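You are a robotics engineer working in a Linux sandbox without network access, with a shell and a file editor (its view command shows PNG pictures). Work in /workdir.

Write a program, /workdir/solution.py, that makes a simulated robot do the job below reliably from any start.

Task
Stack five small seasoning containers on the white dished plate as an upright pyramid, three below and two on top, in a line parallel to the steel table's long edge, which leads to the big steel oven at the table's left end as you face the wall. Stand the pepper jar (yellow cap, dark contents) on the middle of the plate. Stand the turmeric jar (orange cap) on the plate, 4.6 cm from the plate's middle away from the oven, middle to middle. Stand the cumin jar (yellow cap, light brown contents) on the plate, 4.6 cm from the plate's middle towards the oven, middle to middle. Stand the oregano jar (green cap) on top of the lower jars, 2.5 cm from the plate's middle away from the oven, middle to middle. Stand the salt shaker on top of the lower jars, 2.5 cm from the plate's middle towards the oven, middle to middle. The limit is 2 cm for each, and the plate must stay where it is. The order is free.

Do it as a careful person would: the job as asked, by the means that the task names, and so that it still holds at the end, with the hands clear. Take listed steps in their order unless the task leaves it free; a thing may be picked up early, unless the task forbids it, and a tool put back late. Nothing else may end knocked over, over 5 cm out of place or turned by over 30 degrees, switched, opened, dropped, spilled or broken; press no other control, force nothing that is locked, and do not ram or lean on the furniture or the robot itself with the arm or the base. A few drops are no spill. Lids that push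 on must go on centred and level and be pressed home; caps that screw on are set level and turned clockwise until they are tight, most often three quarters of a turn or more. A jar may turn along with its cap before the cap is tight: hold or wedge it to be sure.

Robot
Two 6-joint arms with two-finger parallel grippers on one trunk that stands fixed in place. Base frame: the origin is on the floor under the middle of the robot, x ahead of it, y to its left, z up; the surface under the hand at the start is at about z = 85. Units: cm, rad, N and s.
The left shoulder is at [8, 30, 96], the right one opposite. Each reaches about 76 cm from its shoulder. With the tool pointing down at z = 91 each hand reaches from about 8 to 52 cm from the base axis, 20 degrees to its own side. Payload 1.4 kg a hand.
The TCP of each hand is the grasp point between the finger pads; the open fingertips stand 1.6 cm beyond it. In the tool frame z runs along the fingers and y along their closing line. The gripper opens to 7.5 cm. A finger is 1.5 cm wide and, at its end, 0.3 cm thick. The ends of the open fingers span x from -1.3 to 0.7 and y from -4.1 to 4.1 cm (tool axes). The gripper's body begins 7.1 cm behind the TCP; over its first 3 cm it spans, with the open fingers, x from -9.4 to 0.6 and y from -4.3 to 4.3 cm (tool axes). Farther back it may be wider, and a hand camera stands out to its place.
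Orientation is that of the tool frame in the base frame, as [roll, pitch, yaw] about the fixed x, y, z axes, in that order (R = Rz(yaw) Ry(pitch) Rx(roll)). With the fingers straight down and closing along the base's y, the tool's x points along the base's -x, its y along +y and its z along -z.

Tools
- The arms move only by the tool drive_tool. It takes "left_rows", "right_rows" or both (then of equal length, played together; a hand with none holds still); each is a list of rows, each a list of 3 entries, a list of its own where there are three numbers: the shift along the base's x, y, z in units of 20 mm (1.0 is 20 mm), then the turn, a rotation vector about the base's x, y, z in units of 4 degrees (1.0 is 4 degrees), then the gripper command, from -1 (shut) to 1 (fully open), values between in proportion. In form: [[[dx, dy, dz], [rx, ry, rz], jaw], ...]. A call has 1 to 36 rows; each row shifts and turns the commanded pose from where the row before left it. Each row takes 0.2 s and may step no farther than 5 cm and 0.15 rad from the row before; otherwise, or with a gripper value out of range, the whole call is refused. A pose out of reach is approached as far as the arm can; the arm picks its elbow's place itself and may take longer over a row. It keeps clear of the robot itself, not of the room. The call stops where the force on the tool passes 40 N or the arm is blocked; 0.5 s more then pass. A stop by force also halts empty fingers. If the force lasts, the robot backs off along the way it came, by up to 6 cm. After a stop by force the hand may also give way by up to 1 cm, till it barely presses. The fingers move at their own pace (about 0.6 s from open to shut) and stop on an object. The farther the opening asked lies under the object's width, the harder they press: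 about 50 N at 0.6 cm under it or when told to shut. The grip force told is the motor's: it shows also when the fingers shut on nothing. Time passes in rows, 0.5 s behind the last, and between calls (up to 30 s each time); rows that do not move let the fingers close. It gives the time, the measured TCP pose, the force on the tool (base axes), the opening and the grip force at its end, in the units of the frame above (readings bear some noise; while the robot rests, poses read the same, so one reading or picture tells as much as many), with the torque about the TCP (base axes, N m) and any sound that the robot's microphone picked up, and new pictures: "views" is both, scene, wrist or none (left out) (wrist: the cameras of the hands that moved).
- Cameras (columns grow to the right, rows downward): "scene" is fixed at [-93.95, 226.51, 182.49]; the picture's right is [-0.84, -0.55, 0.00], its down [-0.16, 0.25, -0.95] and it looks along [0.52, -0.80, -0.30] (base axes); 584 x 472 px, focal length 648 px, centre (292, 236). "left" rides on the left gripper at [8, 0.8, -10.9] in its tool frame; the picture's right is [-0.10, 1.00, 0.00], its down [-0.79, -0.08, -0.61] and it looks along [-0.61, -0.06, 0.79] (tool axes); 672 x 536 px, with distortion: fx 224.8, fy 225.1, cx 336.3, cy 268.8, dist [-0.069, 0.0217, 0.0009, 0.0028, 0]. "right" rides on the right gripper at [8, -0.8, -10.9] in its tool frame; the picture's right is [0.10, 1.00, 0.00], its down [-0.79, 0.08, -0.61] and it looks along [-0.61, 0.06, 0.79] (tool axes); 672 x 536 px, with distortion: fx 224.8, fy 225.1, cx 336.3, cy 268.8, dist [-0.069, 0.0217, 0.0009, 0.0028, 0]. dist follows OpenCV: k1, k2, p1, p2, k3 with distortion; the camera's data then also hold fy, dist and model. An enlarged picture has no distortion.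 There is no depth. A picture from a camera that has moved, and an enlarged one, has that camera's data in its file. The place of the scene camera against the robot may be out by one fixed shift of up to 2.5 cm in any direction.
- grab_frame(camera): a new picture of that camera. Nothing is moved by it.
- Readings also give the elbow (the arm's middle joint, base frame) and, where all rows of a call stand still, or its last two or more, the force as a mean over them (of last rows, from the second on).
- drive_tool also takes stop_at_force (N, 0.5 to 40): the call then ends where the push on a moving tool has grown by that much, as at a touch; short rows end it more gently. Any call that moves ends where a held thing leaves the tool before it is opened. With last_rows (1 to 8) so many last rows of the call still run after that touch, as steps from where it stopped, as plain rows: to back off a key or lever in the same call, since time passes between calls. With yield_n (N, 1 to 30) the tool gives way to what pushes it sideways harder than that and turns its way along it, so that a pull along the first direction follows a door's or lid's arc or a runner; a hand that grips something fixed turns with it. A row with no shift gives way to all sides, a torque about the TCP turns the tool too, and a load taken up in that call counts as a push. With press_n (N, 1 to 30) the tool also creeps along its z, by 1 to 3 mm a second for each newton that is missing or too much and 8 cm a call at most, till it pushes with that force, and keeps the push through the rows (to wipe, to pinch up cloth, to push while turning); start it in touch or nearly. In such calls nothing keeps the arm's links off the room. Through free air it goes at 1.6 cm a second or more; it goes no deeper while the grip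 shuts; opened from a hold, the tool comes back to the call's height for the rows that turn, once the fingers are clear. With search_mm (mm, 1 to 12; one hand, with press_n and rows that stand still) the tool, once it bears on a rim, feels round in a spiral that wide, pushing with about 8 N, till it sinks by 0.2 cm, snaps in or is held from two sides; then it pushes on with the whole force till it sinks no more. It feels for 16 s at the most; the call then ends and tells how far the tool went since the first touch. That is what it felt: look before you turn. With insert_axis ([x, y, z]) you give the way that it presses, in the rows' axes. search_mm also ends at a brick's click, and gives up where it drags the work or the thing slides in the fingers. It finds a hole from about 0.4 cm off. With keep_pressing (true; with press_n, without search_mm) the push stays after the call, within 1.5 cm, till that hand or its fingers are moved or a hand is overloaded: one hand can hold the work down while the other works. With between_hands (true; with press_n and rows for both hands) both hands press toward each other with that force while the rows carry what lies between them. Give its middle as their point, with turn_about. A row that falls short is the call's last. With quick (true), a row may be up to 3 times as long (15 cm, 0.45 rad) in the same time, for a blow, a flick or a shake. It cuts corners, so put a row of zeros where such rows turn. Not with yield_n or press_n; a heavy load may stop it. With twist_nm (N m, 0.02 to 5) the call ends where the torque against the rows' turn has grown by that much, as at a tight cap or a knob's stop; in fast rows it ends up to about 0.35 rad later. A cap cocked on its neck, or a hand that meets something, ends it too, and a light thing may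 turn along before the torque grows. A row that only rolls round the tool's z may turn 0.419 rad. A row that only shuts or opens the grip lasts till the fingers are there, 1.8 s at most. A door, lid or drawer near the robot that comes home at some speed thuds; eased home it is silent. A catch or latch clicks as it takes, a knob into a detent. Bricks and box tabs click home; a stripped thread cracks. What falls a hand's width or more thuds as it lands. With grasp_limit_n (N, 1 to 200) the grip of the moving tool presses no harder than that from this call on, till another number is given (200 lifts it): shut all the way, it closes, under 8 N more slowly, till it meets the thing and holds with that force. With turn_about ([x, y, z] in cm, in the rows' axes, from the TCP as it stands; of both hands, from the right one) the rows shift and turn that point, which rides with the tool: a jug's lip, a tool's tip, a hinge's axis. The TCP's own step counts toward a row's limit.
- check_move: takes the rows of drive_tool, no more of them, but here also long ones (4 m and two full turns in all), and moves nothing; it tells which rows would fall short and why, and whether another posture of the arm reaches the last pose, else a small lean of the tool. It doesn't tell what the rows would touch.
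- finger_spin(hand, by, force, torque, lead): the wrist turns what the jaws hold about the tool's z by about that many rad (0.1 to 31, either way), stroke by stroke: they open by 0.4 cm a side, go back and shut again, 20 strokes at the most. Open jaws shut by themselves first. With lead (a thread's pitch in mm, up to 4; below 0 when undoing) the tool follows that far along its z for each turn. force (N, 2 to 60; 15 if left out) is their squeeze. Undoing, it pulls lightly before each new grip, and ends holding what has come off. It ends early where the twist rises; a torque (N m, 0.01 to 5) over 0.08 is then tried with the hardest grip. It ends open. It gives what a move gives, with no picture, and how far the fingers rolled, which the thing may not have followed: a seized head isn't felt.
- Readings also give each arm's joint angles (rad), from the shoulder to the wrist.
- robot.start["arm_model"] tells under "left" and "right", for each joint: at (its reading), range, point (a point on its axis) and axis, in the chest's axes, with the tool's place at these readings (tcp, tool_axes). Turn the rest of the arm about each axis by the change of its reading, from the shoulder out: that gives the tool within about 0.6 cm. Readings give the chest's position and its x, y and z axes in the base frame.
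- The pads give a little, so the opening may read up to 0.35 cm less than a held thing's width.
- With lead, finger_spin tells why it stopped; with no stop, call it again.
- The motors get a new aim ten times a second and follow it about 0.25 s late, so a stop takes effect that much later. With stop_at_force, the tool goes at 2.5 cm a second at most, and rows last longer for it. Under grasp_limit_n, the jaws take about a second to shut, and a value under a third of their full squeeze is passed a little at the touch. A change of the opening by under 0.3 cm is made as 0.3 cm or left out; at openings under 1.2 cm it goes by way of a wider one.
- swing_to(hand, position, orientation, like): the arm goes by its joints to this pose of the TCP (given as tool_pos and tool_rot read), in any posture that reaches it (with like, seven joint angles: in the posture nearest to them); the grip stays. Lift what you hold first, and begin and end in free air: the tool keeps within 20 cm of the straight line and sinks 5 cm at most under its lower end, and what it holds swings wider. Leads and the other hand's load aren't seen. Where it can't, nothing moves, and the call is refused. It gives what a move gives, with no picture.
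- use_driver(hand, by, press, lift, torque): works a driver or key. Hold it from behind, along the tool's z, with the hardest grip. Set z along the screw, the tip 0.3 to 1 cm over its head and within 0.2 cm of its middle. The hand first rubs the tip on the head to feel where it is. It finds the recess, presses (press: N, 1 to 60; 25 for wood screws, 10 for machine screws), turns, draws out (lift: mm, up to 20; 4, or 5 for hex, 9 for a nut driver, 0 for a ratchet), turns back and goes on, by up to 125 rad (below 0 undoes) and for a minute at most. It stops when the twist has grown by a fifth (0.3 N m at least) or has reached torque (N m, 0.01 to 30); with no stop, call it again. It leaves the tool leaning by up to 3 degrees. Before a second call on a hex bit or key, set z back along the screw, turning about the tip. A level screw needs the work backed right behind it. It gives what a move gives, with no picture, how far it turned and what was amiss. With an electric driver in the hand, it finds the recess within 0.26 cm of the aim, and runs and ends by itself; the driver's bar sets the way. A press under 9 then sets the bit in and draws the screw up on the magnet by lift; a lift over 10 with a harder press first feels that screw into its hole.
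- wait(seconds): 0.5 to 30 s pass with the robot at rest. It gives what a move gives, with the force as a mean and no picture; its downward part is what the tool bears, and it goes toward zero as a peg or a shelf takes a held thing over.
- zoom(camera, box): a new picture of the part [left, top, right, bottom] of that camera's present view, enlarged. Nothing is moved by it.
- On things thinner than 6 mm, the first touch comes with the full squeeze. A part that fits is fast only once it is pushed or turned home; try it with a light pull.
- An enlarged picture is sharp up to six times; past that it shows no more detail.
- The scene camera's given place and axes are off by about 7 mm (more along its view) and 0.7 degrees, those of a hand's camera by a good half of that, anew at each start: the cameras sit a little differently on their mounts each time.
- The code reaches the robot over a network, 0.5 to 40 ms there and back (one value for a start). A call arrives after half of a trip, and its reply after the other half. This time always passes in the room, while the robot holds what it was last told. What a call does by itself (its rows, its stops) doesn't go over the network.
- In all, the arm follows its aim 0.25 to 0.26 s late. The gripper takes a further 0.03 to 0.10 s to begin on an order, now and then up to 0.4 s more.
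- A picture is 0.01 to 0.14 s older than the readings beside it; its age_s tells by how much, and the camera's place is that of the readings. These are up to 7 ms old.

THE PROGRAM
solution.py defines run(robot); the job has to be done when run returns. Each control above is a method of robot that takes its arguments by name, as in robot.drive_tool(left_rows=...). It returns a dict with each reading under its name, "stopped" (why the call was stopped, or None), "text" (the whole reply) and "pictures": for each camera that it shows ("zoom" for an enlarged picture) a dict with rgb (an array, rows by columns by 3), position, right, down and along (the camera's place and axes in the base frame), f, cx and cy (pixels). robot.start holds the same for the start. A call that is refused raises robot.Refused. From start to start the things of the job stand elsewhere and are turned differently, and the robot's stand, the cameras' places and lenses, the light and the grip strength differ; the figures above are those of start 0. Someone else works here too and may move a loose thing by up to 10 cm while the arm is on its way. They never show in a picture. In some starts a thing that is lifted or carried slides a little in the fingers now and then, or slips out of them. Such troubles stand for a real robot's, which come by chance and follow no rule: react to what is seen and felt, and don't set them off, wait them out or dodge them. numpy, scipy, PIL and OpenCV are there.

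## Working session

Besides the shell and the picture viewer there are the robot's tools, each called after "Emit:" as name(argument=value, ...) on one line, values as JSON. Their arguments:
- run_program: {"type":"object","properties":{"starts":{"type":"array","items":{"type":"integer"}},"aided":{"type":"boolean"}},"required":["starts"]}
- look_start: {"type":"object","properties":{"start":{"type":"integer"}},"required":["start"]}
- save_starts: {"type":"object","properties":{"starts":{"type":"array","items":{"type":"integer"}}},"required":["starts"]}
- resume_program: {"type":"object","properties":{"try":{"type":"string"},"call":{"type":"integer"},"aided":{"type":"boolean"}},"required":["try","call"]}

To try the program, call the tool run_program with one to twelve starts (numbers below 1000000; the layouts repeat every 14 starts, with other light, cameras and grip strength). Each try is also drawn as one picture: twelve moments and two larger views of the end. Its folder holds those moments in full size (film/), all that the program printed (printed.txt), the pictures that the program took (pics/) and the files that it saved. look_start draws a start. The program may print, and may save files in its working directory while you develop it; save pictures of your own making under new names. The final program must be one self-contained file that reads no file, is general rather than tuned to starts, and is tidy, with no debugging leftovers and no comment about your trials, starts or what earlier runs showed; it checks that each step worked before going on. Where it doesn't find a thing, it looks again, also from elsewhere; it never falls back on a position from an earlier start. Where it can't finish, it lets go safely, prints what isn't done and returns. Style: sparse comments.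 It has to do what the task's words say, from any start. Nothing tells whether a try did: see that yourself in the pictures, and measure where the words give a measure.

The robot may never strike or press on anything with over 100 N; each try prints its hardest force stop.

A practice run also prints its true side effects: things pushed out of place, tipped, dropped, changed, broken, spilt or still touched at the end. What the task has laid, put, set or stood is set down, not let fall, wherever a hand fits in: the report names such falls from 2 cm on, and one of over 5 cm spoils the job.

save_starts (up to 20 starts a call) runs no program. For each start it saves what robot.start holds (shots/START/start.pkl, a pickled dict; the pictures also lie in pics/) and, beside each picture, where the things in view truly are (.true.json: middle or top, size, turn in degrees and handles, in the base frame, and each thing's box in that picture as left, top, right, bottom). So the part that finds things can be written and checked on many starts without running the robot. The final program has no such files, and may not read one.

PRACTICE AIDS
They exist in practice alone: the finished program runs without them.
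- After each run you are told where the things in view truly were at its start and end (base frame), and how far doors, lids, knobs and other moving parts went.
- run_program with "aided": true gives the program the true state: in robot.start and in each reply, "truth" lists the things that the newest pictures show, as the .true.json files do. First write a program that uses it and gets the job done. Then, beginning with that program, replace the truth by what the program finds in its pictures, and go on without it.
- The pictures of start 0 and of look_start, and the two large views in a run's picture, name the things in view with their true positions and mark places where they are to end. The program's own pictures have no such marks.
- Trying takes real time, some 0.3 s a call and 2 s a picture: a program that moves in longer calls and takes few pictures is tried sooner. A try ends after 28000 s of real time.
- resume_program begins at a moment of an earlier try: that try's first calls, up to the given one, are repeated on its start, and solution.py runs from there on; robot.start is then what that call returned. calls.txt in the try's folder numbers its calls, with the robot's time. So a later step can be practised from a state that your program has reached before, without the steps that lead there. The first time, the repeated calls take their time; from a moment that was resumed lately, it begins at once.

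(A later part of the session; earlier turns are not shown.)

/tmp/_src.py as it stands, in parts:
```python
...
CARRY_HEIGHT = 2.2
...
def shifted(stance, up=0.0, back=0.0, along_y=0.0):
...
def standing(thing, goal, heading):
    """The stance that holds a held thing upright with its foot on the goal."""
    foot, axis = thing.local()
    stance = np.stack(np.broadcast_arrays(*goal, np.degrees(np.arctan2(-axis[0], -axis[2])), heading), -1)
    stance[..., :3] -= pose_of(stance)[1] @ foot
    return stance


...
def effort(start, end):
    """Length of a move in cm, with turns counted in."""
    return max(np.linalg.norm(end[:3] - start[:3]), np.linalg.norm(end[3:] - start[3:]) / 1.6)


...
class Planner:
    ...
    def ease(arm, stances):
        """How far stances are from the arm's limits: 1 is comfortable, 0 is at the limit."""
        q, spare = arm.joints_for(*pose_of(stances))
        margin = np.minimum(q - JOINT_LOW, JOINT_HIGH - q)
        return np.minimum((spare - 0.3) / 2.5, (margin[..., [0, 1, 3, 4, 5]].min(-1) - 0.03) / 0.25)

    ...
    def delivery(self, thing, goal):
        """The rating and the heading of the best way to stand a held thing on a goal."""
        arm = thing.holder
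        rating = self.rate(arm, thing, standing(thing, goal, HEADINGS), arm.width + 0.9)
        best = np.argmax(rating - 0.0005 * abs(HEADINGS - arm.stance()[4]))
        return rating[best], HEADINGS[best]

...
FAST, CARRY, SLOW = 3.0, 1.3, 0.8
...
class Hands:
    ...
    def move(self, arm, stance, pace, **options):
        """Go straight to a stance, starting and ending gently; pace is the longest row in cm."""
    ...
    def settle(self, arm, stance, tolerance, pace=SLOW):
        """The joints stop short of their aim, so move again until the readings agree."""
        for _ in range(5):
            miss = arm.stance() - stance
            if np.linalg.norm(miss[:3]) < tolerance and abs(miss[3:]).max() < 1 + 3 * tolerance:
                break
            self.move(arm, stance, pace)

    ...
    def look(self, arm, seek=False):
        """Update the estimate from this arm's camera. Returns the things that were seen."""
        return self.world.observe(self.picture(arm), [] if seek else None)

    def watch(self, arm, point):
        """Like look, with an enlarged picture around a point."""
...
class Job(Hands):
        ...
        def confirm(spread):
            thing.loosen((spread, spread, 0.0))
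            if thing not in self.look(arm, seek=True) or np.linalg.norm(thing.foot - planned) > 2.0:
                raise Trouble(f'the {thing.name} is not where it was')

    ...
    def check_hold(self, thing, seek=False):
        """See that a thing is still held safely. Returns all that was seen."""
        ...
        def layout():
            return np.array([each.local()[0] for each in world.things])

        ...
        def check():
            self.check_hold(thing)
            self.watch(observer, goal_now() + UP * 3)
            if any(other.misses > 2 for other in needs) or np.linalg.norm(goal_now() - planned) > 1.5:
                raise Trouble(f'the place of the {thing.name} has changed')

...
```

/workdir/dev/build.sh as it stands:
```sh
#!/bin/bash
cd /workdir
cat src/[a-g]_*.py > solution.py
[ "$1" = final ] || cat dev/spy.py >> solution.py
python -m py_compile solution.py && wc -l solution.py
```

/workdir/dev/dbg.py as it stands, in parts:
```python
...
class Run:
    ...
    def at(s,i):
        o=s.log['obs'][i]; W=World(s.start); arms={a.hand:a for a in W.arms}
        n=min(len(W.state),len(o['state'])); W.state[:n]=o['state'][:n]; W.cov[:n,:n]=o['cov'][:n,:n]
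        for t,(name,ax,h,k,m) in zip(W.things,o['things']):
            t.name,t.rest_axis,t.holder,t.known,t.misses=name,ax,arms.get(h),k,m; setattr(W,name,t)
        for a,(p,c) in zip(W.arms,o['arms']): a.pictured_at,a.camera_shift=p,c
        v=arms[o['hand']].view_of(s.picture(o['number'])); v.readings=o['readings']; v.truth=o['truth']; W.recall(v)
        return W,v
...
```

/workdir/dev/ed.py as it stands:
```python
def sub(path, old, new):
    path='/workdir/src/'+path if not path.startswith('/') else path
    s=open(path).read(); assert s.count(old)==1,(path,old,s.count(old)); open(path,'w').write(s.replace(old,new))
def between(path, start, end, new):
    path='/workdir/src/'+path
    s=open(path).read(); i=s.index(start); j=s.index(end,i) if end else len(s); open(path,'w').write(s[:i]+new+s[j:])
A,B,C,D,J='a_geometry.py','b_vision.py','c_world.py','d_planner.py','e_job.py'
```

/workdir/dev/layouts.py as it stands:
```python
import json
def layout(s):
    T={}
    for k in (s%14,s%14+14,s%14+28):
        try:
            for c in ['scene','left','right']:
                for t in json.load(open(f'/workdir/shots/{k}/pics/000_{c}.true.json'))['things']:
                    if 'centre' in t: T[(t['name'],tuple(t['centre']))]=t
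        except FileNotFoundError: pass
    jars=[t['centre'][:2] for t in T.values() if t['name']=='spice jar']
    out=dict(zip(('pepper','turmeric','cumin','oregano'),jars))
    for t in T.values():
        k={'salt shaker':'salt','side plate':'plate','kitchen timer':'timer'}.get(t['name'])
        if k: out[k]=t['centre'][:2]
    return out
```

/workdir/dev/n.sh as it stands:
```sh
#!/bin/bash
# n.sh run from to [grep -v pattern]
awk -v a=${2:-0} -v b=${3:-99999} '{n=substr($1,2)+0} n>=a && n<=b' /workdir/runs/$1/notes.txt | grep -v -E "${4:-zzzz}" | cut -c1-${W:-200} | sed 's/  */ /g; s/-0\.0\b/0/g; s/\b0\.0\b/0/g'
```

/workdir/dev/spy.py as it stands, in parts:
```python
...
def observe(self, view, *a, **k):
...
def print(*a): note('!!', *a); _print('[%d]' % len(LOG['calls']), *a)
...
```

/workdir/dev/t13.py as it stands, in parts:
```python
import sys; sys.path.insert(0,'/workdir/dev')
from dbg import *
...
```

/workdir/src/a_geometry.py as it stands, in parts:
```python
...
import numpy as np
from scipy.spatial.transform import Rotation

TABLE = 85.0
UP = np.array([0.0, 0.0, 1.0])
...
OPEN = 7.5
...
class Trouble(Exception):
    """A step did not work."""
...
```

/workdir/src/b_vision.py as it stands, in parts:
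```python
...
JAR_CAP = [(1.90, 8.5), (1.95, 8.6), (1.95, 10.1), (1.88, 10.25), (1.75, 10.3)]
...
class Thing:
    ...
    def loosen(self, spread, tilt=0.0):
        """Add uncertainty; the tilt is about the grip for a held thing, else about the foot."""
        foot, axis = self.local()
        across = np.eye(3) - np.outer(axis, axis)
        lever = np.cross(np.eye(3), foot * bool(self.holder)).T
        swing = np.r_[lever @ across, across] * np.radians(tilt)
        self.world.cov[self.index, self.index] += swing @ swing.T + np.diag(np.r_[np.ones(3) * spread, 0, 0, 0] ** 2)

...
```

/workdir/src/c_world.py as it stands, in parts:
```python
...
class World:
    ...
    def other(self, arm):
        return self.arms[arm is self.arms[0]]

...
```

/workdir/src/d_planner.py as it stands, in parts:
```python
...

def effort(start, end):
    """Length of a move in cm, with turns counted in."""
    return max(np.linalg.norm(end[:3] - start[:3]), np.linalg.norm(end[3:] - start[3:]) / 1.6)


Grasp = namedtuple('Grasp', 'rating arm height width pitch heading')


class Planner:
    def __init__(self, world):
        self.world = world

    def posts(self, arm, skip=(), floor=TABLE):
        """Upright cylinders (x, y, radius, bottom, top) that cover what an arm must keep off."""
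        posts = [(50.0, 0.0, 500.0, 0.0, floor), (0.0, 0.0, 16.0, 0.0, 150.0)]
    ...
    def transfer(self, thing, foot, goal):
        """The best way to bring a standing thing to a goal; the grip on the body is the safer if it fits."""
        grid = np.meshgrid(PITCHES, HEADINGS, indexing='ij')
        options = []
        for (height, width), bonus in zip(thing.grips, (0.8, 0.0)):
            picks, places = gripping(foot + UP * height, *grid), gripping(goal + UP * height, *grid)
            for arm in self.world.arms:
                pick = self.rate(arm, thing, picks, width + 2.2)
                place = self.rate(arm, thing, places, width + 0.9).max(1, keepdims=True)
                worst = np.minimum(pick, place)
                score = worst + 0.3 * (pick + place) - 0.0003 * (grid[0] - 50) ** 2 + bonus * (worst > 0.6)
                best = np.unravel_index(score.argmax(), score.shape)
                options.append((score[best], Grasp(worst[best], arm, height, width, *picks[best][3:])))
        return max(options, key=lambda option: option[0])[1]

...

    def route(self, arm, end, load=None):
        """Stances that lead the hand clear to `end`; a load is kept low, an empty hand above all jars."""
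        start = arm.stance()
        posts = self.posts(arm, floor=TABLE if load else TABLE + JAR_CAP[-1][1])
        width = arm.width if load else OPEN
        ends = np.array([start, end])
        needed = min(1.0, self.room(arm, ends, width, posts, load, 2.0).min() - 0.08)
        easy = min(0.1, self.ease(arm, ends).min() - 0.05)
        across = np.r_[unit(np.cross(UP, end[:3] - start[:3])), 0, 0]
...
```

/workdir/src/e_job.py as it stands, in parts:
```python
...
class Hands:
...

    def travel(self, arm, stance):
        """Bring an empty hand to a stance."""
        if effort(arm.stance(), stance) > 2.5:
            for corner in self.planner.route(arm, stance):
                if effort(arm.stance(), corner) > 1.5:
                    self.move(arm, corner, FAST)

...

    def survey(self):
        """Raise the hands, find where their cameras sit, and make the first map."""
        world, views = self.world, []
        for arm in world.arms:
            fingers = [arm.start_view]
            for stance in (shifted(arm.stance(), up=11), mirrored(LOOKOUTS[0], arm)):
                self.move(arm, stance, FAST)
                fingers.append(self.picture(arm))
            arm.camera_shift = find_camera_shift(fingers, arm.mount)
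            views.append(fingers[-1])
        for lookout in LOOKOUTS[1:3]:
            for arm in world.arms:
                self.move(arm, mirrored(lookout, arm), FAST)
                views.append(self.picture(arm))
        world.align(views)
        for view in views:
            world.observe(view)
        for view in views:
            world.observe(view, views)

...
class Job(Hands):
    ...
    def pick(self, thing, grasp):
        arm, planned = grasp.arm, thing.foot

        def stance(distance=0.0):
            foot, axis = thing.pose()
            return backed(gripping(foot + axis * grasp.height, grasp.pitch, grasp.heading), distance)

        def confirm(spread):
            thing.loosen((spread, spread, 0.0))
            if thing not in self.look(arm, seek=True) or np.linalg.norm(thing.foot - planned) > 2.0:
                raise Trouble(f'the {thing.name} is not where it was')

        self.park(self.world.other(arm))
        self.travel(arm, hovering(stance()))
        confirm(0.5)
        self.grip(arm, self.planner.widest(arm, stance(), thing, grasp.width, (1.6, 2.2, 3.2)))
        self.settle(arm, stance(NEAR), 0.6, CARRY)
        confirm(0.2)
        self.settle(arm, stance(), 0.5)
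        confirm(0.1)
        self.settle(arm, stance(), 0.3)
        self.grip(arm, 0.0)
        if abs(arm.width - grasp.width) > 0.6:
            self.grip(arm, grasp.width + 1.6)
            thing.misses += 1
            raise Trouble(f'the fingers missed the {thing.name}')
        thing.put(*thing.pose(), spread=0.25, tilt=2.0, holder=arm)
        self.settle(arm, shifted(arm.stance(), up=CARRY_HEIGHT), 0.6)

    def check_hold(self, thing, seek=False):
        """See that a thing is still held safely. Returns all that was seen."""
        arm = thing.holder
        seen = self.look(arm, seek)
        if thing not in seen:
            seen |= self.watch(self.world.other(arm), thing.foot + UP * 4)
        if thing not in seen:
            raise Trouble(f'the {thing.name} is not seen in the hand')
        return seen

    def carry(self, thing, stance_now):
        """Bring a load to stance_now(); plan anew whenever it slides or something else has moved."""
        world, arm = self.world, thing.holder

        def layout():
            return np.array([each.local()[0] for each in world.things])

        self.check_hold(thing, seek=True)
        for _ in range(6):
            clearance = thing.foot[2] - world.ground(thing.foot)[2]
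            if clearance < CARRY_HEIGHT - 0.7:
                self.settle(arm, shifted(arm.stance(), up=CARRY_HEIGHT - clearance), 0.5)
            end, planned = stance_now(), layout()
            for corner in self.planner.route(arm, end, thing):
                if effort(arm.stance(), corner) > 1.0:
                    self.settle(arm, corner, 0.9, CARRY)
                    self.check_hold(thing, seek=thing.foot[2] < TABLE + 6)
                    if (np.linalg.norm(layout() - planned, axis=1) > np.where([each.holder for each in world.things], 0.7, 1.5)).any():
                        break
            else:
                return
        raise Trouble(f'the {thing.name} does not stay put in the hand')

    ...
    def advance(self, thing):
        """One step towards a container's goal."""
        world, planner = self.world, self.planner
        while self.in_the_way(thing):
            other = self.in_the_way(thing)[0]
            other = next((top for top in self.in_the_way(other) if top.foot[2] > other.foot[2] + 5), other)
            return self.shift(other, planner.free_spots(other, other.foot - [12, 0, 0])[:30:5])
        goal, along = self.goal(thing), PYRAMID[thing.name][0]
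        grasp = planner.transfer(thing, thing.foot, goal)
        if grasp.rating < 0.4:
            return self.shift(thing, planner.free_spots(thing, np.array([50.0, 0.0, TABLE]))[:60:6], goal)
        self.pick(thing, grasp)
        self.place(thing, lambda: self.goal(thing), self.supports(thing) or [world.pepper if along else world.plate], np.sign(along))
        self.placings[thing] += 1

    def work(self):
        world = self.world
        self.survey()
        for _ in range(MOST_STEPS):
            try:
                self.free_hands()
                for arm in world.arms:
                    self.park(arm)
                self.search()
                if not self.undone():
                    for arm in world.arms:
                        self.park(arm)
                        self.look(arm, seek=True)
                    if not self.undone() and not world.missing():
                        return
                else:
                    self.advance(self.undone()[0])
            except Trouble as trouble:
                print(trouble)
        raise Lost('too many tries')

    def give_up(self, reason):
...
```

Emit:
run_program(starts=[1,2,3,5], aided=true)

```text
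start 1: the program ran to its end; ended at 284 s after 215 calls; force stops 0; side effects: none; picture: runs/012_start1/film.png
truly, at the start (base frame, cm): spice jar middle [42.6, -8.6, 90.0], turned -92.0 degrees; side plate middle [58.7, 16.8, 86.0], turned -90.0 degrees; spice jar middle [48.5, -26.8, 90.0], turned 177.0 degrees; spice jar middle [70.3, 41.2, 90.0], turned -2.0 degrees; spice jar middle [50.4, -4.8, 90.0], turned -14.0 degrees; salt shaker middle [46.2, 30.7, 89.4], turned 96.0 degrees; lid middle [48.5, -26.8, 94.4], turned 177.0 degrees; lid middle [42.6, -8.6, 94.4], turned -92.0 degrees; lid middle [50.4, -4.8, 94.4], turned -14.0 degrees; lid middle [70.3, 41.2, 94.4], turned -2.0 degrees; box lid middle [72.6, 33.0, 72.0], turned -90.0 degrees; dial middle [73.0, 13.1, 89.8], turned to 0.0 degrees (shut 0.0, open 355.0); kitchen timer middle [73.0, 13.1, 86.7], turned -90.0 degrees
truly, at the end (base frame, cm): spice jar middle [58.7, 16.8, 90.6], turned -68.0 degrees; side plate middle [58.7, 16.8, 86.0], turned -90.0 degrees; spice jar middle [58.8, 12.2, 90.6], turned -105.0 degrees; spice jar middle [58.8, 21.4, 90.6], turned -82.0 degrees; spice jar middle [58.9, 14.4, 101.0], turned 4.0 degrees; steel table top top [61.6, 45.0, 85.0], turned -90.0 degrees; salt shaker middle [58.7, 19.1, 100.4], turned 43.0 degrees; lid middle [58.8, 21.4, 95.1], turned -82.0 degrees; lid middle [58.9, 14.4, 105.4], turned 4.0 degrees; lid middle [58.7, 16.8, 95.1], turned -68.0 degrees; lid middle [58.8, 12.2, 95.1], turned -105.0 degrees
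truly, parts that move: dial turns from 0 (shut) to 355 (open) degrees: 0 at the start, 0 to 0 on the way, 0 at the end
[215] The pyramid stands.

start 2: the program ran to its end; ended at 287 s after 225 calls; force stops 0; side effects: none; picture: runs/012_start2/film.png
truly, at the start (base frame, cm): spice jar middle [49.6, -10.8, 90.0], turned 1.0 degrees; side plate middle [50.2, 7.3, 86.0], turned -90.0 degrees; spice jar middle [55.7, -22.3, 90.0], turned 95.0 degrees; spice jar middle [59.4, 22.1, 90.0], turned -174.0 degrees; spice jar middle [69.9, -2.0, 90.0], turned 5.0 degrees; salt shaker middle [60.0, 31.7, 89.4], turned -161.0 degrees; lid middle [55.7, -22.3, 94.4], turned 95.0 degrees; lid middle [59.4, 22.1, 94.4], turned -174.0 degrees; lid middle [49.6, -10.8, 94.4], turned 1.0 degrees; dial middle [73.0, 8.6, 89.8], turned to 0.0 degrees (shut 0.0, open 355.0); kitchen timer middle [73.0, 8.6, 86.7], turned -90.0 degrees; lid middle [69.9, -2.0, 94.4], turned 5.0 degrees
truly, at the end (base frame, cm): spice jar middle [50.3, 7.4, 90.6], turned 19.0 degrees; side plate middle [50.2, 7.3, 86.0], turned -90.0 degrees; spice jar middle [50.0, 2.6, 90.6], turned 163.0 degrees; spice jar middle [50.5, 12.0, 90.6], turned 115.0 degrees; spice jar middle [50.4, 5.2, 101.0], turned 17.0 degrees; steel table top top [61.6, 45.0, 85.0], turned -90.0 degrees; salt shaker middle [50.3, 9.8, 100.4], turned 115.0 degrees; lid middle [50.5, 12.0, 95.1], turned 115.0 degrees; lid middle [50.4, 5.2, 105.4], turned 17.0 degrees; lid middle [50.3, 7.4, 95.1], turned 19.0 degrees; lid middle [50.0, 2.6, 95.1], turned 163.0 degrees
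truly, parts that move: dial turns from 0 (shut) to 355 (open) degrees: 0 at the start, 0 to 0 on the way, 0 at the end
[225] The pyramid stands.

start 3: the program ran to its end; ended at 287 s after 222 calls; force stops 0; side effects: none; picture: runs/012_start3/film.png
truly, at the start (base frame, cm): spice jar middle [50.9, -10.1, 90.0], turned 176.0 degrees; side plate middle [53.5, 10.0, 86.0], turned -90.0 degrees; spice jar middle [51.2, -29.1, 90.0], turned -89.0 degrees; spice jar middle [62.5, 24.9, 90.0], turned -176.0 degrees; spice jar middle [62.1, -15.5, 90.0], turned 157.0 degrees; steel table top top [66.6, 50.0, 85.0], turned -90.0 degrees; salt shaker middle [59.2, 33.6, 89.4], turned -98.0 degrees; lid middle [51.2, -29.1, 94.4], turned -89.0 degrees; lid middle [62.5, 24.9, 94.4], turned -176.0 degrees; lid middle [50.9, -10.1, 94.4], turned 176.0 degrees; lid middle [62.1, -15.5, 94.4], turned 157.0 degrees; box lid middle [77.6, 38.0, 72.0], turned -90.0 degrees
truly, at the end (base frame, cm): spice jar middle [53.4, 10.1, 90.6], turned -171.0 degrees; side plate middle [53.5, 10.0, 86.0], turned -90.0 degrees; spice jar middle [53.5, 5.6, 90.6], turned -11.0 degrees; spice jar middle [53.2, 14.9, 90.6], turned 100.0 degrees; spice jar middle [53.7, 7.7, 101.0], turned -180.0 degrees; steel table top top [66.6, 50.0, 85.0], turned -90.0 degrees; salt shaker middle [53.3, 12.5, 100.4], turned -164.0 degrees; lid middle [53.2, 14.9, 95.1], turned 100.0 degrees; lid middle [53.7, 7.7, 105.4], turned -180.0 degrees; lid middle [53.4, 10.1, 95.1], turned -171.0 degrees; lid middle [53.5, 5.6, 95.1], turned -11.0 degrees
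truly, parts that move: dial turns from 0 (shut) to 355 (open) degrees: 0 at the start, 0 to 0 on the way, 0 at the end
[222] The pyramid stands.

start 5: the program ran to its end; ended at 780 s after 459 calls; force stops 0; side effects: none; picture: runs/012_start5/film.png
truly, at the start (base frame, cm): spice jar middle [56.1, -17.0, 90.0], turned -97.0 degrees; side plate middle [57.5, 3.0, 86.0], turned -90.0 degrees; spice jar middle [57.5, -23.0, 90.0], turned -90.0 degrees; spice jar middle [65.3, 28.3, 90.0], turned -179.0 degrees; spice jar middle [74.9, -11.1, 90.0], turned -163.0 degrees; salt shaker middle [59.3, 26.9, 89.4], turned 178.0 degrees; lid middle [57.5, -23.0, 94.4], turned -90.0 degrees; lid middle [56.1, -17.0, 94.4], turned -97.0 degrees; lid middle [65.3, 28.3, 94.4], turned -179.0 degrees; lid middle [74.9, -11.1, 94.4], turned -163.0 degrees
truly, at the end (base frame, cm): spice jar middle [57.4, 3.2, 90.6], turned -31.0 degrees; side plate middle [57.5, 3.0, 86.0], turned -90.0 degrees; spice jar middle [57.2, -1.6, 90.6], turned -39.0 degrees; spice jar middle [66.0, 22.1, 90.0], turned 163.0 degrees; spice jar middle [74.9, -11.1, 90.0], turned -163.0 degrees; steel table top top [71.6, 45.0, 85.0], turned -90.0 degrees; salt shaker middle [59.3, 26.9, 89.4], turned 178.0 degrees; lid middle [66.0, 22.1, 94.4], turned 163.0 degrees; lid middle [57.4, 3.2, 95.1], turned -31.0 degrees
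truly, parts that move: dial turns from 0 (shut) to 355 (open) degrees: 0 at the start, 0 to 0 on the way, 0 at the end
[114] no clear way for the left arm
[142] the cumin is not where it was
[154] the cumin is not where it was
[166] the cumin is not where it was
[178] the cumin is not where it was
[190] the cumin is not where it was
[202] the cumin is not where it was
[214] the cumin is not where it was
[226] the cumin is not where it was
[238] the cumin is not where it was
[250] the cumin is not where it was
[262] the cumin is not where it was
[274] the cumin is not where it was
[286] the cumin is not where it was
[298] the cumin is not where it was
[310] the cumin is not where it was
[322] the cumin is not where it was
[334] the cumin is not where it was
[346] the cumin is not where it was
[358] the cumin is not where it was
[370] the cumin is not where it was
[382] the cumin is not where it was
[394] the cumin is not where it was
[406] the cumin is not where it was
[418] the cumin is not where it was
[430] the cumin is not where it was
[442] the cumin is not where it was
[454] the cumin is not where it was
[459] Stopped, too many tries. Not in place: cumin, oregano, salt
```

```bash
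cd /workdir && W=260 dev/n.sh 012_start5 92 146 "drive [lr] [23] |widest" | head -70; echo; grep -h "\*" runs/012_start1/notes.txt | grep -o "^\[[0-9]* \|[a-z]*\* [^|]*" | paste - - | awk 'NR%2' | tr '\n' ' '
```

```text
[92 120s] >> withdraw (right)
[93 123s] drive r 11 [57.91 -3.96 94.71 53.76 66.3 ] w 6.93 F [-4.8, 0.2, -1.7] 
[94 125s] drive r 6 [ 56.8 -6.59 102.82 53.5 66.13] w 6.93 F [-11.4, -0.7, -5.0] 
[96 126s] obs 46 r pep 1.0 1.8,0.7,0 | cum 0.9 1.4,0.6,0 | tur 0.9 1.8,0.6,0 | ore 0.9 1.9,1.0,0 | sal 0.8 1.5,0.7,0 | tim 1.0 1.8,1.1,0 | pla 1.0 1.8,0.8,0
[97 126s] obs 47 l z pep 0.9 1.8,0.7,0 | tur 1.0 1.9,0.7,0 | ore 0.9 1.9,1.0,0 | tim 1.0 1.7,1.0,0 | pla 1.0 1.8,0.7,0
[97 126s] >> withdraw (left)
[98 127s] >> withdraw (right)
[99 128s] route (right,[ 36. -38. 111. 56. 30.]) -> [[ 56.71 -6.2 103.14 53.69 66.61] [ 36. -38. 111. 56. 30. ] [ 36. -38. 111. 56. 30. ]]
[100 133s] drive r 22 [ 35.86 -37.96 111.34 56.16 29.76] w 7.5 F [-0.8, 3.2, -2.6] 
[100 133s] transfer (cumin,[66.67 28.88 85. ],[59.18 8.66 85.62]) -> (0.82,left,5.2,4.25,43.,0.)
[100 133s] >> pick (cumin,(0.82,left,5.2,4.25,43.,0.))
[100 133s] route (left,[ 59.86 28.89 102.5 43. 0. ]) -> [[ 36.31 38.87 111.58 57.11 -28.21] [ 59.86 28.89 102.5 43. 0. ] [ 59.86 28.89 102.5 43. 0. ]]
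[101 137s] drive l 16 [ 59.83 29.03 102.75 43.46 -0.33] w 7.5 F [-7.0, 0.9, -3.0] 
[102 137s] obs 48 l pep 1.0 1.8,0.7,0 | cum 1.0 1.5,0.8,0 | ore 0.8 2.0,1.0,0 | sal 1.0 1.5,0.7,0 | tim 1.0 1.8,1.0,0 | pla 1.0 1.8,0.7,0
[104 142s] drive l 13 [62.58 29.12 93.43 43.07 0.1 ] w 6.01 F [-0.8, 0.3, 0.4] 
[105 142s] obs 49 l cum 0.9 1.5,0.8,0 | ore 0.8 2.0,1.0,0 | sal 0.9 1.6,0.6,0 | tim 1.0 1.8,1.0,0 | pla 1.0 1.8,0.7,0
[106 144s] drive l 11 [66.62 28.92 90.51 43.11 -0.06] w 6.01 F [-8.5, -0.2, -0.4] 
[107 144s] obs 50 l cum 0.8 1.5,0.8,0 | ore 0.8 2.0,0.9,0 | sal 0.9 1.6,0.6,0 | tim 1.0 1.8,1.0,0
[110 149s] drive l 6 [65.93 29.05 91.17 40.99 -0.22] w 4.25 F [-4.3, 0.2, -3.1] 
[111 150s] drive l 4 [66.97 29.06 92.86 43.9 -0.34] w 4.25 F [12.0, -0.4, 1.1] 
[113 152s] >> place (cumin,,(pepper),1.)
[114 152s] obs 51 l cum* 0.6 1.4,0.8,0 t1/1 | ore 0.8 2.0,0.9,0 | sal 1.0 1.6,0.6,0 | tim 1.0 1.8,1.0,0
[114 152s] delivery (cumin,[59.23 8.65 85.62]) -> (0.81,-60.)
[114 152s] !! no clear way for the left arm
[115 154s] >> set_aside (cumin)
[115 154s] delivery (cumin,[70.62 25.94 85. ]) -> (-9.01,0.)
[115 154s] delivery (cumin,[67.62 22.94 85. ]) -> (0.62,-24.)
[115 154s] >> place (cumin,)
[116 154s] obs 52 l cum* 0.7 1.4,0.8,0.1 t1/1 | ore 0.8 2.0,0.9,0 | sal 1.0 1.6,0.7,0 | tim 1.0 1.8,0.9,0
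[116 154s] delivery (cumin,[67.62 22.94 85. ]) -> (0.61,-18.)
[116 154s] route (left,[ 67.39 22.95 92.11 42.55 -18. ],cumin) -> [[ 66.35 29.09 91.59 42.22 -0.26] [ 67.39 22.95 91.59 42.55 -18. ] [ 67.39 22.95 92.11 42.55 -18. ] [ 67.39 22.95 92.11 42.55 -18. ]]
[117 158s] drive l 15 [ 67.37 23.14 92.2 43.06 -17.71] w 4.25 F [-12.8, 1.2, -3.5] 
[118 158s] obs 53 l pep 0.3 1.8,0.7,0 | cum* 0.6 1.2,0.9,0.1 t1/0 | ore 0.8 1.9,0.9,0 | sal 0.8 1.5,0.7,0 | tim 1.0 1.8,0.9,0 | pla 0.9 1.8,0.7,0
[119 158s] obs 54 r z pep 1.0 1.9,0.7,0 | cum* 0.9 1.4,0.7,0 t1/0 | tur 1.0 2.0,0.7,0 | sal 0.8 1.5,0.7,0 | tim 1.0 1.8,1.0,0 | pla 0.8 1.8,0.7,0
[120 160s] drive l 4 [ 67.05 23. 90.24 41.87 -17.92] w 4.25 F [-1.7, 1.1, -2.1] 
[122 161s] obs 55 l pep 0.7 1.8,0.6,0 | cum* 0.7 1.5,0.8,0 | ore 0.8 1.9,0.9,0 | sal 0.8 1.5,0.7,0 | tim 1.0 1.7,1.0,0 | pla 1.0 1.7,0.7,0
[123 161s] obs 56 r z pep 1.0 1.8,0.6,0 | cum* 0.9 1.4,0.8,-0.1 t1/0 | tur 1.0 1.9,0.7,0 | sal 0.8 1.5,0.7,0 | tim 1.0 1.7,1.0,0 | pla 0.9 1.8,0.7,0
[124 163s] drive l 7 [ 67.27 23.17 89.91 42.71 -17.69] w 4.25 F [4.3, -0.3, 0.2] 
[125 163s] obs 57 l pep 1.0 1.8,0.6,0 | cum* 0.7 1.5,0.8,0 | ore 0.8 1.9,0.9,0 | sal 0.8 1.5,0.7,0 | tim 1.0 1.7,1.0,0 | pla 1.0 1.7,0.7,0
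[126 163s] obs 58 r z pep 1.0 1.8,0.6,0 | cum* 0.9 1.4,0.8,0 | tur 1.0 1.9,0.7,0 | sal 0.8 1.5,0.7,0 | tim 1.0 1.7,1.0,0 | pla 0.9 1.8,0.7,0
[126 163s] >> release (cumin,85.)
[127 165s] >> withdraw (left)
[128 167s] drive l 11 [ 64.48 23.75 94.33 44.84 -17.99] w 6.25 F [7.0, -0.7, 1.0] 
[129 169s] drive l 6 [ 60.74 25.04 102.58 42.3 -17.87] w 6.25 F [-1.8, -0.4, -3.4] 
[131 170s] obs 59 l pep 0.9 1.8,0.7,0 | cum 0.9 1.5,0.8,-0.1 | tur 1.0 1.9,0.7,0 | ore 0.8 2.0,0.9,0 | sal 1.0 1.5,0.7,0 | tim 1.0 1.7,1.0,0 | pla 1.0 1.8,0.7,0
[132 170s] obs 60 r z pep 1.0 1.8,0.7,0 | cum 0.8 1.5,0.8,0 | tur 1.0 1.9,0.7,0 | sal 0.8 1.5,0.7,0 | tim 1.0 1.7,1.0,0 | pla 0.9 1.8,0.7,0
[132 170s] >> withdraw (left)
[133 171s] >> withdraw (right)
[134 172s] route (left,[ 36. 38. 111. 56. -30.]) -> [[ 60.45 24.78 102.89 42.57 -18. ] [ 36. 38. 111. 56. -30. ] [ 36. 38. 111. 56. -30. ]]
[135 176s] drive l 16 [ 36.11 38.3 111.46 56.16 -30.11] w 7.46 F [0, -2.2, -3.4] 
[135 176s] transfer (cumin,[67.43 22.9 84.98],[59.2 8.66 85.62]) -> (0.79,left,5.2,4.25,47.,-24.)
[135 176s] >> pick (cumin,(0.79,left,5.2,4.25,47.,-24.))
[135 176s] route (left,[ 61.24 25.65 102.5 47. -24. ]) -> [[ 36.11 38.3 111.46 56.16 -30.11] [ 61.24 25.65 102.5 47. -24. ] [ 61.24 25.65 102.5 47. -24. ]]
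[136 180s] drive l 17 [ 61.05 25.61 102.03 46.73 -24.14] w 7.46 F [-6.5, 0.9, -2.5] 
[137 180s] obs 61 l pep 0.9 1.8,0.6,0 | cum 0.9 1.5,0.7,0 | tur 1.0 1.9,0.7,0 | ore 0.8 2.0,0.9,0 | sal 0.9 1.5,0.7,0 | tim 1.0 1.7,1.0,0 | pla 1.0 1.8,0.7,0
[139 184s] drive l 12 [ 63.86 24.49 93.67 47.15 -23.76] w 5.98 F [2.9, 0.1, 3.3] 
[140 184s] obs 62 l pep 0.8 1.9,0.6,0 | cum 0.9 1.7,0.7,0 | tur 1.0 1.9,0.7,0 | ore 0.8 2.0,0.9,0 | sal 0.9 1.6,0.6,0 | tim 0.8 1.7,1.0,0 | pla 1.0 1.8,0.7,0
[141 188s] drive l 12 [ 67.27 22.91 90.07 46.8 -24.12] w 5.98 F [-7.7, 1.0, -0.7] 
[142 188s] obs 63 l pep 0.9 1.8,0.6,0 | ore 0.8 2.0,0.9,0 | sal 0.8 1.6,0.6,0 | pla 1.0 1.8,0.7,0
[142 188s] !! the cumin is not where it was
[142 188s] >> withdraw (left)
[143 190s] drive l 11 [ 64.08 24.45 92.78 46.65 -24.16] w 5.98 F [7.1, -0.6, 0.1] 
[144 192s] drive l 7 [ 61.41 25.52 102.54 46.73 -24.11] w 5.98 F [-0.2, -0.3, -2.5] 
[145 193s] >> withdraw (right)
[146 194s] route (left,[ 36. 38. 111. 56. -30.]) -> [[ 61.39 25.52 102.57 46.73 -24.14] [ 36. 38. 111. 56. -30. ] [ 36. 38. 111. 56. -30. ]]

[29 	pep* 0.9 -1.1,0.4,-0.0  [33 	pep* 1.0 -1.2,0.3,-0.0  [37 	pep* 1.0 -1.3,0.4,0.0  [40 	pep* 1.0 -1.1,0.3,-0.0  [43 	pep* 1.0 -1.1,0.3,-0.0 t1/0  [64 	tur* 0.9 -0.8,0.5,-0.0 t1/1  [68 	tur* 0.7 -0.9,0.2,-0.1 t1/1  [73 	tur* 0.7 -0.9,0.2,-0.1 t1/1  [76 	tur* 0.7 -1.0,0.2,-0.0 t1/2  [79 	tur* 0.7 -1.0,0.1,-0.1 t1/2  [82 	tur* 0.7 -1.0,0.2,-0.1 t1/1  [104 	cum* 0.8 -1.2,0.5,0.1 t1/1 [109 	cum* 0.7 -1.0,0.2,-0.1 t1/3  [112 	cum* 1.0 -1.1,0.2,-0.1 t4/5  [115 	cum* 1.0 -1.0,0.3,-0.0 t1/1  [120 	cum* 1.0 -1.1,0.3,-0.1 t0/1  [123 	cum* 1.0 -1.0,0.2,-0.0 t1/1  [126 	cum* 1.0 -1.0,0.3,-0.1 t2/1  [148 	ore* 0.8 -0.9,0.3,0.0 t1/0  [152 	ore* 0.8 -1.0,0.3,0.0 t1/1  [156 	ore* 0.9 -1.1,0.3,-0.0 t1/0 [159 	ore* 0.8 -1.0,0.2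,-0.0 [162 	ore* 0.8 -1.0,0.3,-0.1 t0/1 [183 	sal* 0.8 -0.9,0.2,0.0 t3/0  [187 	sal* 0.8 -1.0,0.3,0.1 t4/2  [191 	sal* 0.7 -1.0,0.4,-0.0 t2/2  [194 	sal* 0.8 -0.9,0.2,-0.0 t3/4  [197 	sal* 0.9 -0.9,0.2,0.0 t2/1  [203 	sal* 0.7 -1.1,0.5,0.1 t1/1  
```

```bash
cd /workdir && python - <<'E'
import sys; sys.path.insert(0,'/workdir/dev')
from ed import *
between(D,"def effort(","Grasp =",'''def effort(start, end):
    """Length of a move in cm, with turns counted in."""
    step = end - start
    return np.maximum(np.linalg.norm(step[..., :3], axis=-1), np.linalg.norm(step[..., 3:], axis=-1) / 1.6)


''')
between(D,"    def route(",None,'''    def waypoints(self, start, end):
        """Columns of stances at both ends and scattered round them."""
        share = np.r_[0, 1, np.clip(self.random.uniform(-0.3, 1.5, 70), 0, 1)][:, None]
        scatter = self.random.normal(size=(len(share), 5)) * self.random.uniform(0.3, 1.0, share.shape) * [13, 13, 0, 0, 20]
        scatter[:2] = 0
        levels = np.r_[min(start[2], end[2]) + np.array([0, 1.5, 4, 10, 15, 22]), max(start[2], end[2])]
        stances = np.repeat(start + share * (end - start) + scatter, len(levels), 0)
        stances[:, 2] = np.tile(levels, len(share))
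        return stances

    def route(self, arm, end, load=None):
        """Stances that lead the hand clear to `end`; a load is kept low, an empty hand above all jars."""
        ends = np.array([arm.stance(), end])
        posts = self.posts(arm, floor=TABLE if load else TABLE + JAR_CAP[-1][1])
        room = partial(self.room, arm, width=arm.width if load else OPEN, posts=posts, load=load, least=2.0)
        end_room, end_ease = room(ends), self.ease(arm, ends)

        def fault(stances):
            # Close to the ends, no more is asked for than they have themselves.
            slack = 0.05 * effort(stances[:, None], ends) - 0.1
            return (np.maximum(np.minimum((end_room + slack).min(1), 1.0) - room(stances), 0)
                    + np.maximum(np.minimum((end_ease + 0.3 * slack).min(1), 0.3) - self.ease(arm, stances), 0))

        nodes = self.waypoints(*ends)
        nodes = np.r_[ends, nodes[fault(nodes) < 0.2]]
        lengths, heights = effort(nodes[:, None], nodes), nodes[:, 2] - nodes[:, 2].min()
        costs = 5 + lengths * (1 + 0.12 * bool(load) * (heights[:, None] + heights))
        faults = {}
        for _ in range(1500):
            before = dijkstra(costs, indices=0, return_predecessors=True)[1]
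            path = [1]
            while path[0]:
                path.insert(0, before[path[0]])
            legs = list(zip(path, path[1:]))
            fresh = [leg for leg in legs if leg not in faults]
            for i, j in fresh:
                faults[i, j] = fault(np.linspace(nodes[i], nodes[j], int(lengths[i, j] / 1.2) + 2)).max()
                costs[i, j] += 300 * faults[i, j] ** 2 + 1e4 * (faults[i, j] > 0.45)
            if not fresh:
                if max(faults[leg] for leg in legs) > 0.45:
                    break
                return nodes[path[1:]]
        raise Trouble(f'no clear way for the {arm.hand} arm')
''')
sub(D,"""        self.world = world
""","""        self.world = world
        self.random = np.random.default_rng(0)
        self.variety = 0.0
""")
sub(D,"""                best = np.unravel_index(score.argmax(), score.shape)
""","""                score += self.variety * (self.random.normal(size=score.shape) + self.random.normal()) * (worst > 0.5)
                best = np.unravel_index(score.argmax(), score.shape)
""")
sub(A,"from scipy.spatial","from scipy.sparse.csgraph import dijkstra\nfrom scipy.spatial")
sub(J,"""        def confirm(spread):
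            thing.loosen((spread, spread, 0.0))
            if thing not in self.look(arm, seek=True) or np.linalg.norm(thing.foot - planned) > 2.0:
""","""        def confirm(spread):
            thing.loosen((spread, spread, 0.0))
            self.check(arm, thing, seek=True)
            if thing.missing or np.linalg.norm(thing.foot - planned) > 2.0:
""")
sub(J,"""        self.settle(arm, shifted(arm.stance(), up=CARRY_HEIGHT), 0.6)
""","""        self.lift(arm, CARRY_HEIGHT)
""")
sub(J,"""                self.settle(arm, shifted(arm.stance(), up=CARRY_HEIGHT - clearance), 0.5)
""","""                self.lift(arm, CARRY_HEIGHT - clearance)
""")
sub(J,"""    def travel(self""","""    def lift(self, arm, height):
        stance = shifted(arm.stance(), up=height)
        for _ in range(3):
            if arm.stance()[2] < stance[2] - 0.5:
                self.move(arm, stance, SLOW)

    def travel(self""")
between(J,"    def check_hold","    def carry",'''    def check_hold(self, thing, seek=False):
        self.check(thing.holder, thing, seek)
        if thing.missing:
            raise Trouble(f'the {thing.name} is not seen in the hand')

''')
sub(J,"""    def survey(self):""","""    def check(self, arm, thing, seek=False):
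        \"\"\"Look at a thing, from the other hand too if this one does not see it.\"\"\"
        if thing not in self.look(arm, seek):
            self.watch(self.world.other(arm), thing.foot + UP * 4)

    def survey(self):""")
sub(J,"""                print(trouble)
        raise""","""                print(trouble)
                self.planner.variety += 0.04
        raise""")
sub(J,"""        self.placings[thing] += 1
""","""        self.placings[thing] += 1
        planner.variety = 0.0
""")
E
python dev/t13.py
cat > dev/t23.py <<'E'
import sys; sys.path.insert(0,'/workdir/dev')
from dbg import *
R=Run('012_start5'); W,v=R.at(51); W.observe(v); P=Planner(W); t=W.cumin
goal=W.pepper.foot+[0,4.8,0]; r,h=P.delivery(t,goal); t0=time.time()
print(t.holder.stance()); print(P.route(t.holder,shifted(standing(t,goal,h),up=3,along_y=1.8),t),time.time()-t0)
E
python dev/t23.py
```

```text
0 pep lB 1.3 p51 -24>-6 z4 | tur rC 0.7 p71 24>54 z4 | cum lC 1.0 p47 12>-54 z4 | ore lB 1.3 p51 -24>-12 z13 | sal lB 1.0 p51 18>-54 z2,13 1.8
1 pep lB 1.2 p51 -42>-18 z4 | tur rC 0.8 p75 6>78 z4 | cum lB 1.1 p59 12>-66 z2,4 | ore lB 1.3 p51 -36>-18 z13 | sal lB 1.1 p55 0>-60 z2,13 2.4
2 pep rB 1.3 p51 24>36 z4 | tur rB 1.3 p51 6>78 z2,4 | cum lB 1.3 p51 -6>-78 z4 | ore rB 0.6 p59 24>36 z13 | sal lB 1.3 p51 0>-78 z2,13 2.1
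3 pep rB 1.3 p51 24>36 z4 | tur rB 1.3 p55 0>78 z4 | cum lB 1.2 p51 12>-72 z2,4 | ore rB 1.2 p55 12>36 z13 | sal lB 1.2 p51 6>-72 z2,13 1.9
4 pep rB 0.8 p59 6>30 z4 | tur rC 1.0 p75 6>60 z4 | cum lB 0.6 p59 -6>-60 z4 | ore rC 1.1 p75 12>24 z13 | sal lC 0.9 p67 0>-12 z2,13 1.8
5 pep rB 1.2 p51 -42>30 z4 | tur rB 1.2 p55 6>72 z2,4 | cum lB 0.9 p43 0>-60 z2,4 | ore rC 1.1 p71 18>30 z2,13 | sal lB 1.1 p55 -6>-60 z2,13 2.1
6 pep rB 1.3 p51 12>30 z4 | tur rB 1.2 p51 -6>72 z2,4 | cum lB 1.1 p51 -18>-72 z4 | ore rB 1.3 p51 0>30 z2,13 | sal lB 1.1 p55 -6>-66 z2,13 1.9
7 pep rB 1.3 p51 24>54 z4 | tur rB 1.3 p51 24>78 z4 | cum lB 1.2 p51 0>-72 z4 | ore lB 1.0 p51 -48>-30 z6,13 | sal lB 1.2 p51 12>-72 z2,13 2.3
8 pep rB 1.4 p51 -12>12 z4 | tur rB 1.1 p47 -12>66 z2,4 | cum lB 0.8 p47 -48>-54 z2,4 | ore rB 1.4 p51 0>12 z13 | sal lB 0.6 p59 -36>-60 z13 2.0
9 pep lB 1.3 p51 -36>-24 z4 | tur rB 1.1 p55 0>66 z2,4 | cum lB 1.1 p51 12>-66 z4 | ore rB 1.1 p59 12>36 z2,13 | sal lB 1.1 p55 6>-60 z2,12,13 2.0
10 pep rB 1.4 p51 -6>18 z4 | tur rB 1.1 p55 -18>66 z4 | cum lB 1.0 p59 -24>-66 z4 | ore rC 1.2 p71 0>18 z2,13 | sal rC 0.9 p63 42>-12 z2,13 1.7
11 pep rB 1.4 p51 0>18 z4 | tur rB 1.1 p47 -6>66 z2,4 | cum lB 1.0 p55 -42>-84 z4 | ore rB 1.4 p51 6>12 z13 | sal lB 0.7 p55 -30>-60 z2,13 2.1
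12 pep lB 1.3 p51 -36>-6 z4 | tur rC 0.9 p75 36>60 z4 | cum lB 0.9 p59 18>-60 z4 | ore lB 1.0 p59 6>-6 z13 | sal lB 1.0 p51 30>-54 z2,12,13 1.6
13 pep lB 1.3 p43 -36>-24 z4 | tur rB 1.0 p59 -30>72 z2,4 | cum lB 0.8 p47 -18>-54 z4 | ore rB 1.3 p55 6>42 z2,13 | sal lB 1.2 p51 0>-72 z2,13 2.1
[66.34 29.1  91.57 42.18 -0.24]
[[ 67.2   25.14  93.07  42.27 -14.94]
 [ 59.09  10.61  93.51  42.99 -60.  ]] 0.11240839958190918
```

```bash
cd /workdir && python - <<'E'
import sys; sys.path.insert(0,'/workdir/dev')
from ed import *
sub(D,"""        lengths, heights = effort(nodes[:, None], nodes), nodes[:, 2] - nodes[:, 2].min()
        costs = 5 + lengths * (1 + 0.12 * bool(load) * (heights[:, None] + heights))
""","""        lengths, heights = effort(nodes[:, None], nodes), nodes[:, 2] - nodes[:, 2].min()
        drops = np.clip(np.linspace(heights[:, None], heights[None], 7), 0, 3.5).mean(0)
        costs = 5 + lengths * (1 + bool(load) * 0.3 * drops ** 2)
""")
sub(D,"costs[i, j] += 300 * faults","costs[i, j] += 600 * faults")
sub(D,"""        drops = np.clip(np.linspace(heights[:, None], heights[None], 7), 0, 3.5).mean(0)
        costs = 5 + lengths * (1 + bool(load) * 0.3 * drops ** 2)
""","""        risks = (np.minimum(np.linspace(heights[:, None], heights[None], 7), 3.5) ** 2).mean(0)
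        costs = 5 + lengths * (1 + 0.3 * risks * bool(load))
""")
sub(J,"""            end, planned = stance_now(), layout()
            for corner in self.planner.route(arm, end, thing):
""","""            path, planned = [arm.stance(), *self.planner.route(arm, stance_now(), thing)], layout()
            if effort(*path[-2:]) > 13:
                path.insert(-1, path[-1] + (path[-2] - path[-1]) * 8 / effort(*path[-2:]))
            for corner in path[1:]:
""")
E
python dev/t13.py; dev/build.sh
```

```text
0 pep lB 1.3 p51 -24>-6 z4 | tur rC 0.7 p71 24>54 z4 | cum lC 1.0 p47 12>-54 z2,4 | ore lB 1.3 p51 -24>-12 z13 | sal lB 1.0 p51 18>-54 z2,13 1.9
1 pep lB 1.2 p51 -42>-18 z4 | tur rC 0.8 p75 6>78 z2,4 | cum lB 1.1 p59 12>-66 z2,4 | ore lB 1.3 p51 -36>-18 z4,13 | sal lB 1.1 p55 0>-60 z2,13 2.4
2 pep rB 1.3 p51 24>36 z4 | tur rB 1.3 p51 6>78 z2,4 | cum lB 1.3 p51 -6>-78 z2,4 | ore rB 0.6 p59 24>36 z2,13 | sal lB 1.3 p51 0>-78 z2,13 2.1
3 pep rB 1.3 p51 24>36 z4 | tur rB 1.3 p55 0>78 z4 | cum lB 1.2 p51 12>-72 z2,4 | ore rB 1.2 p55 12>36 z2,13 | sal lB 1.2 p51 6>-72 z2,13 1.9
4 pep rB 0.8 p59 6>30 z4 | tur rC 1.0 p75 6>60 z4 | cum lB 0.6 p59 -6>-60 z4 | ore rC 1.1 p75 12>24 z4,13 | sal lC 0.9 p67 0>-12 z2,13 1.8
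5 pep rB 1.2 p51 -42>30 z2,4 | tur rB 1.2 p55 6>72 z2,4 | cum lB 0.9 p43 0>-60 z2,4 | ore rC 1.1 p71 18>30 z4,13 | sal lB 1.1 p55 -6>-60 z2,13 2.2
6 pep rB 1.3 p51 12>30 z4 | tur rB 1.2 p51 -6>72 z2,4 | cum lB 1.1 p51 -18>-72 z4 | ore rB 1.3 p51 0>30 z2,13 | sal lB 1.1 p55 -6>-66 z2,13 1.8
7 pep rB 1.3 p51 24>54 z4 | tur rB 1.3 p51 24>78 z4 | cum lB 1.2 p51 0>-72 z2,4 | ore lB 1.0 p51 -48>-30 z4,13 | sal lB 1.2 p51 12>-72 z2,13 2.1
8 pep rB 1.4 p51 -12>12 z4 | tur rB 1.1 p47 -12>66 z2,4 | cum lB 0.8 p47 -48>-54 z2,4 | ore rB 1.4 p51 0>12 z4,13 | sal lB 0.6 p59 -36>-60 z13 2.1
9 pep lB 1.3 p51 -36>-24 z4 | tur rB 1.1 p55 0>66 z2,4 | cum lB 1.1 p51 12>-66 z4 | ore rB 1.1 p59 12>36 z2,13 | sal lB 1.1 p55 6>-60 z2,12,13 1.9
10 pep rB 1.4 p51 -6>18 z4 | tur rB 1.1 p55 -18>66 z4 | cum lB 1.0 p59 -24>-66 z4 | ore rC 1.2 p71 0>18 z4,13 | sal rC 0.9 p63 42>-12 z2,13 1.6
11 pep rB 1.4 p51 0>18 z4 | tur rB 1.1 p47 -6>66 z2,4 | cum lB 1.0 p55 -42>-84 z4 | ore rB 1.4 p51 6>12 z4,13 | sal lB 0.7 p55 -30>-60 z2,13 2.0
12 pep lB 1.3 p51 -36>-6 z4 | tur rC 0.9 p75 36>60 z4 | cum lB 0.9 p59 18>-60 z4 | ore lB 1.0 p59 6>-6 z13 | sal lB 1.0 p51 30>-54 z2,13 1.7
13 pep lB 1.3 p43 -36>-24 z4 | tur rB 1.0 p59 -30>72 z2,4 | cum lB 0.8 p47 -18>-54 z4 | ore rB 1.3 p55 6>42 z2,13 | sal lB 1.2 p51 0>-72 z2,13 1.9
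1654 solution.py
```

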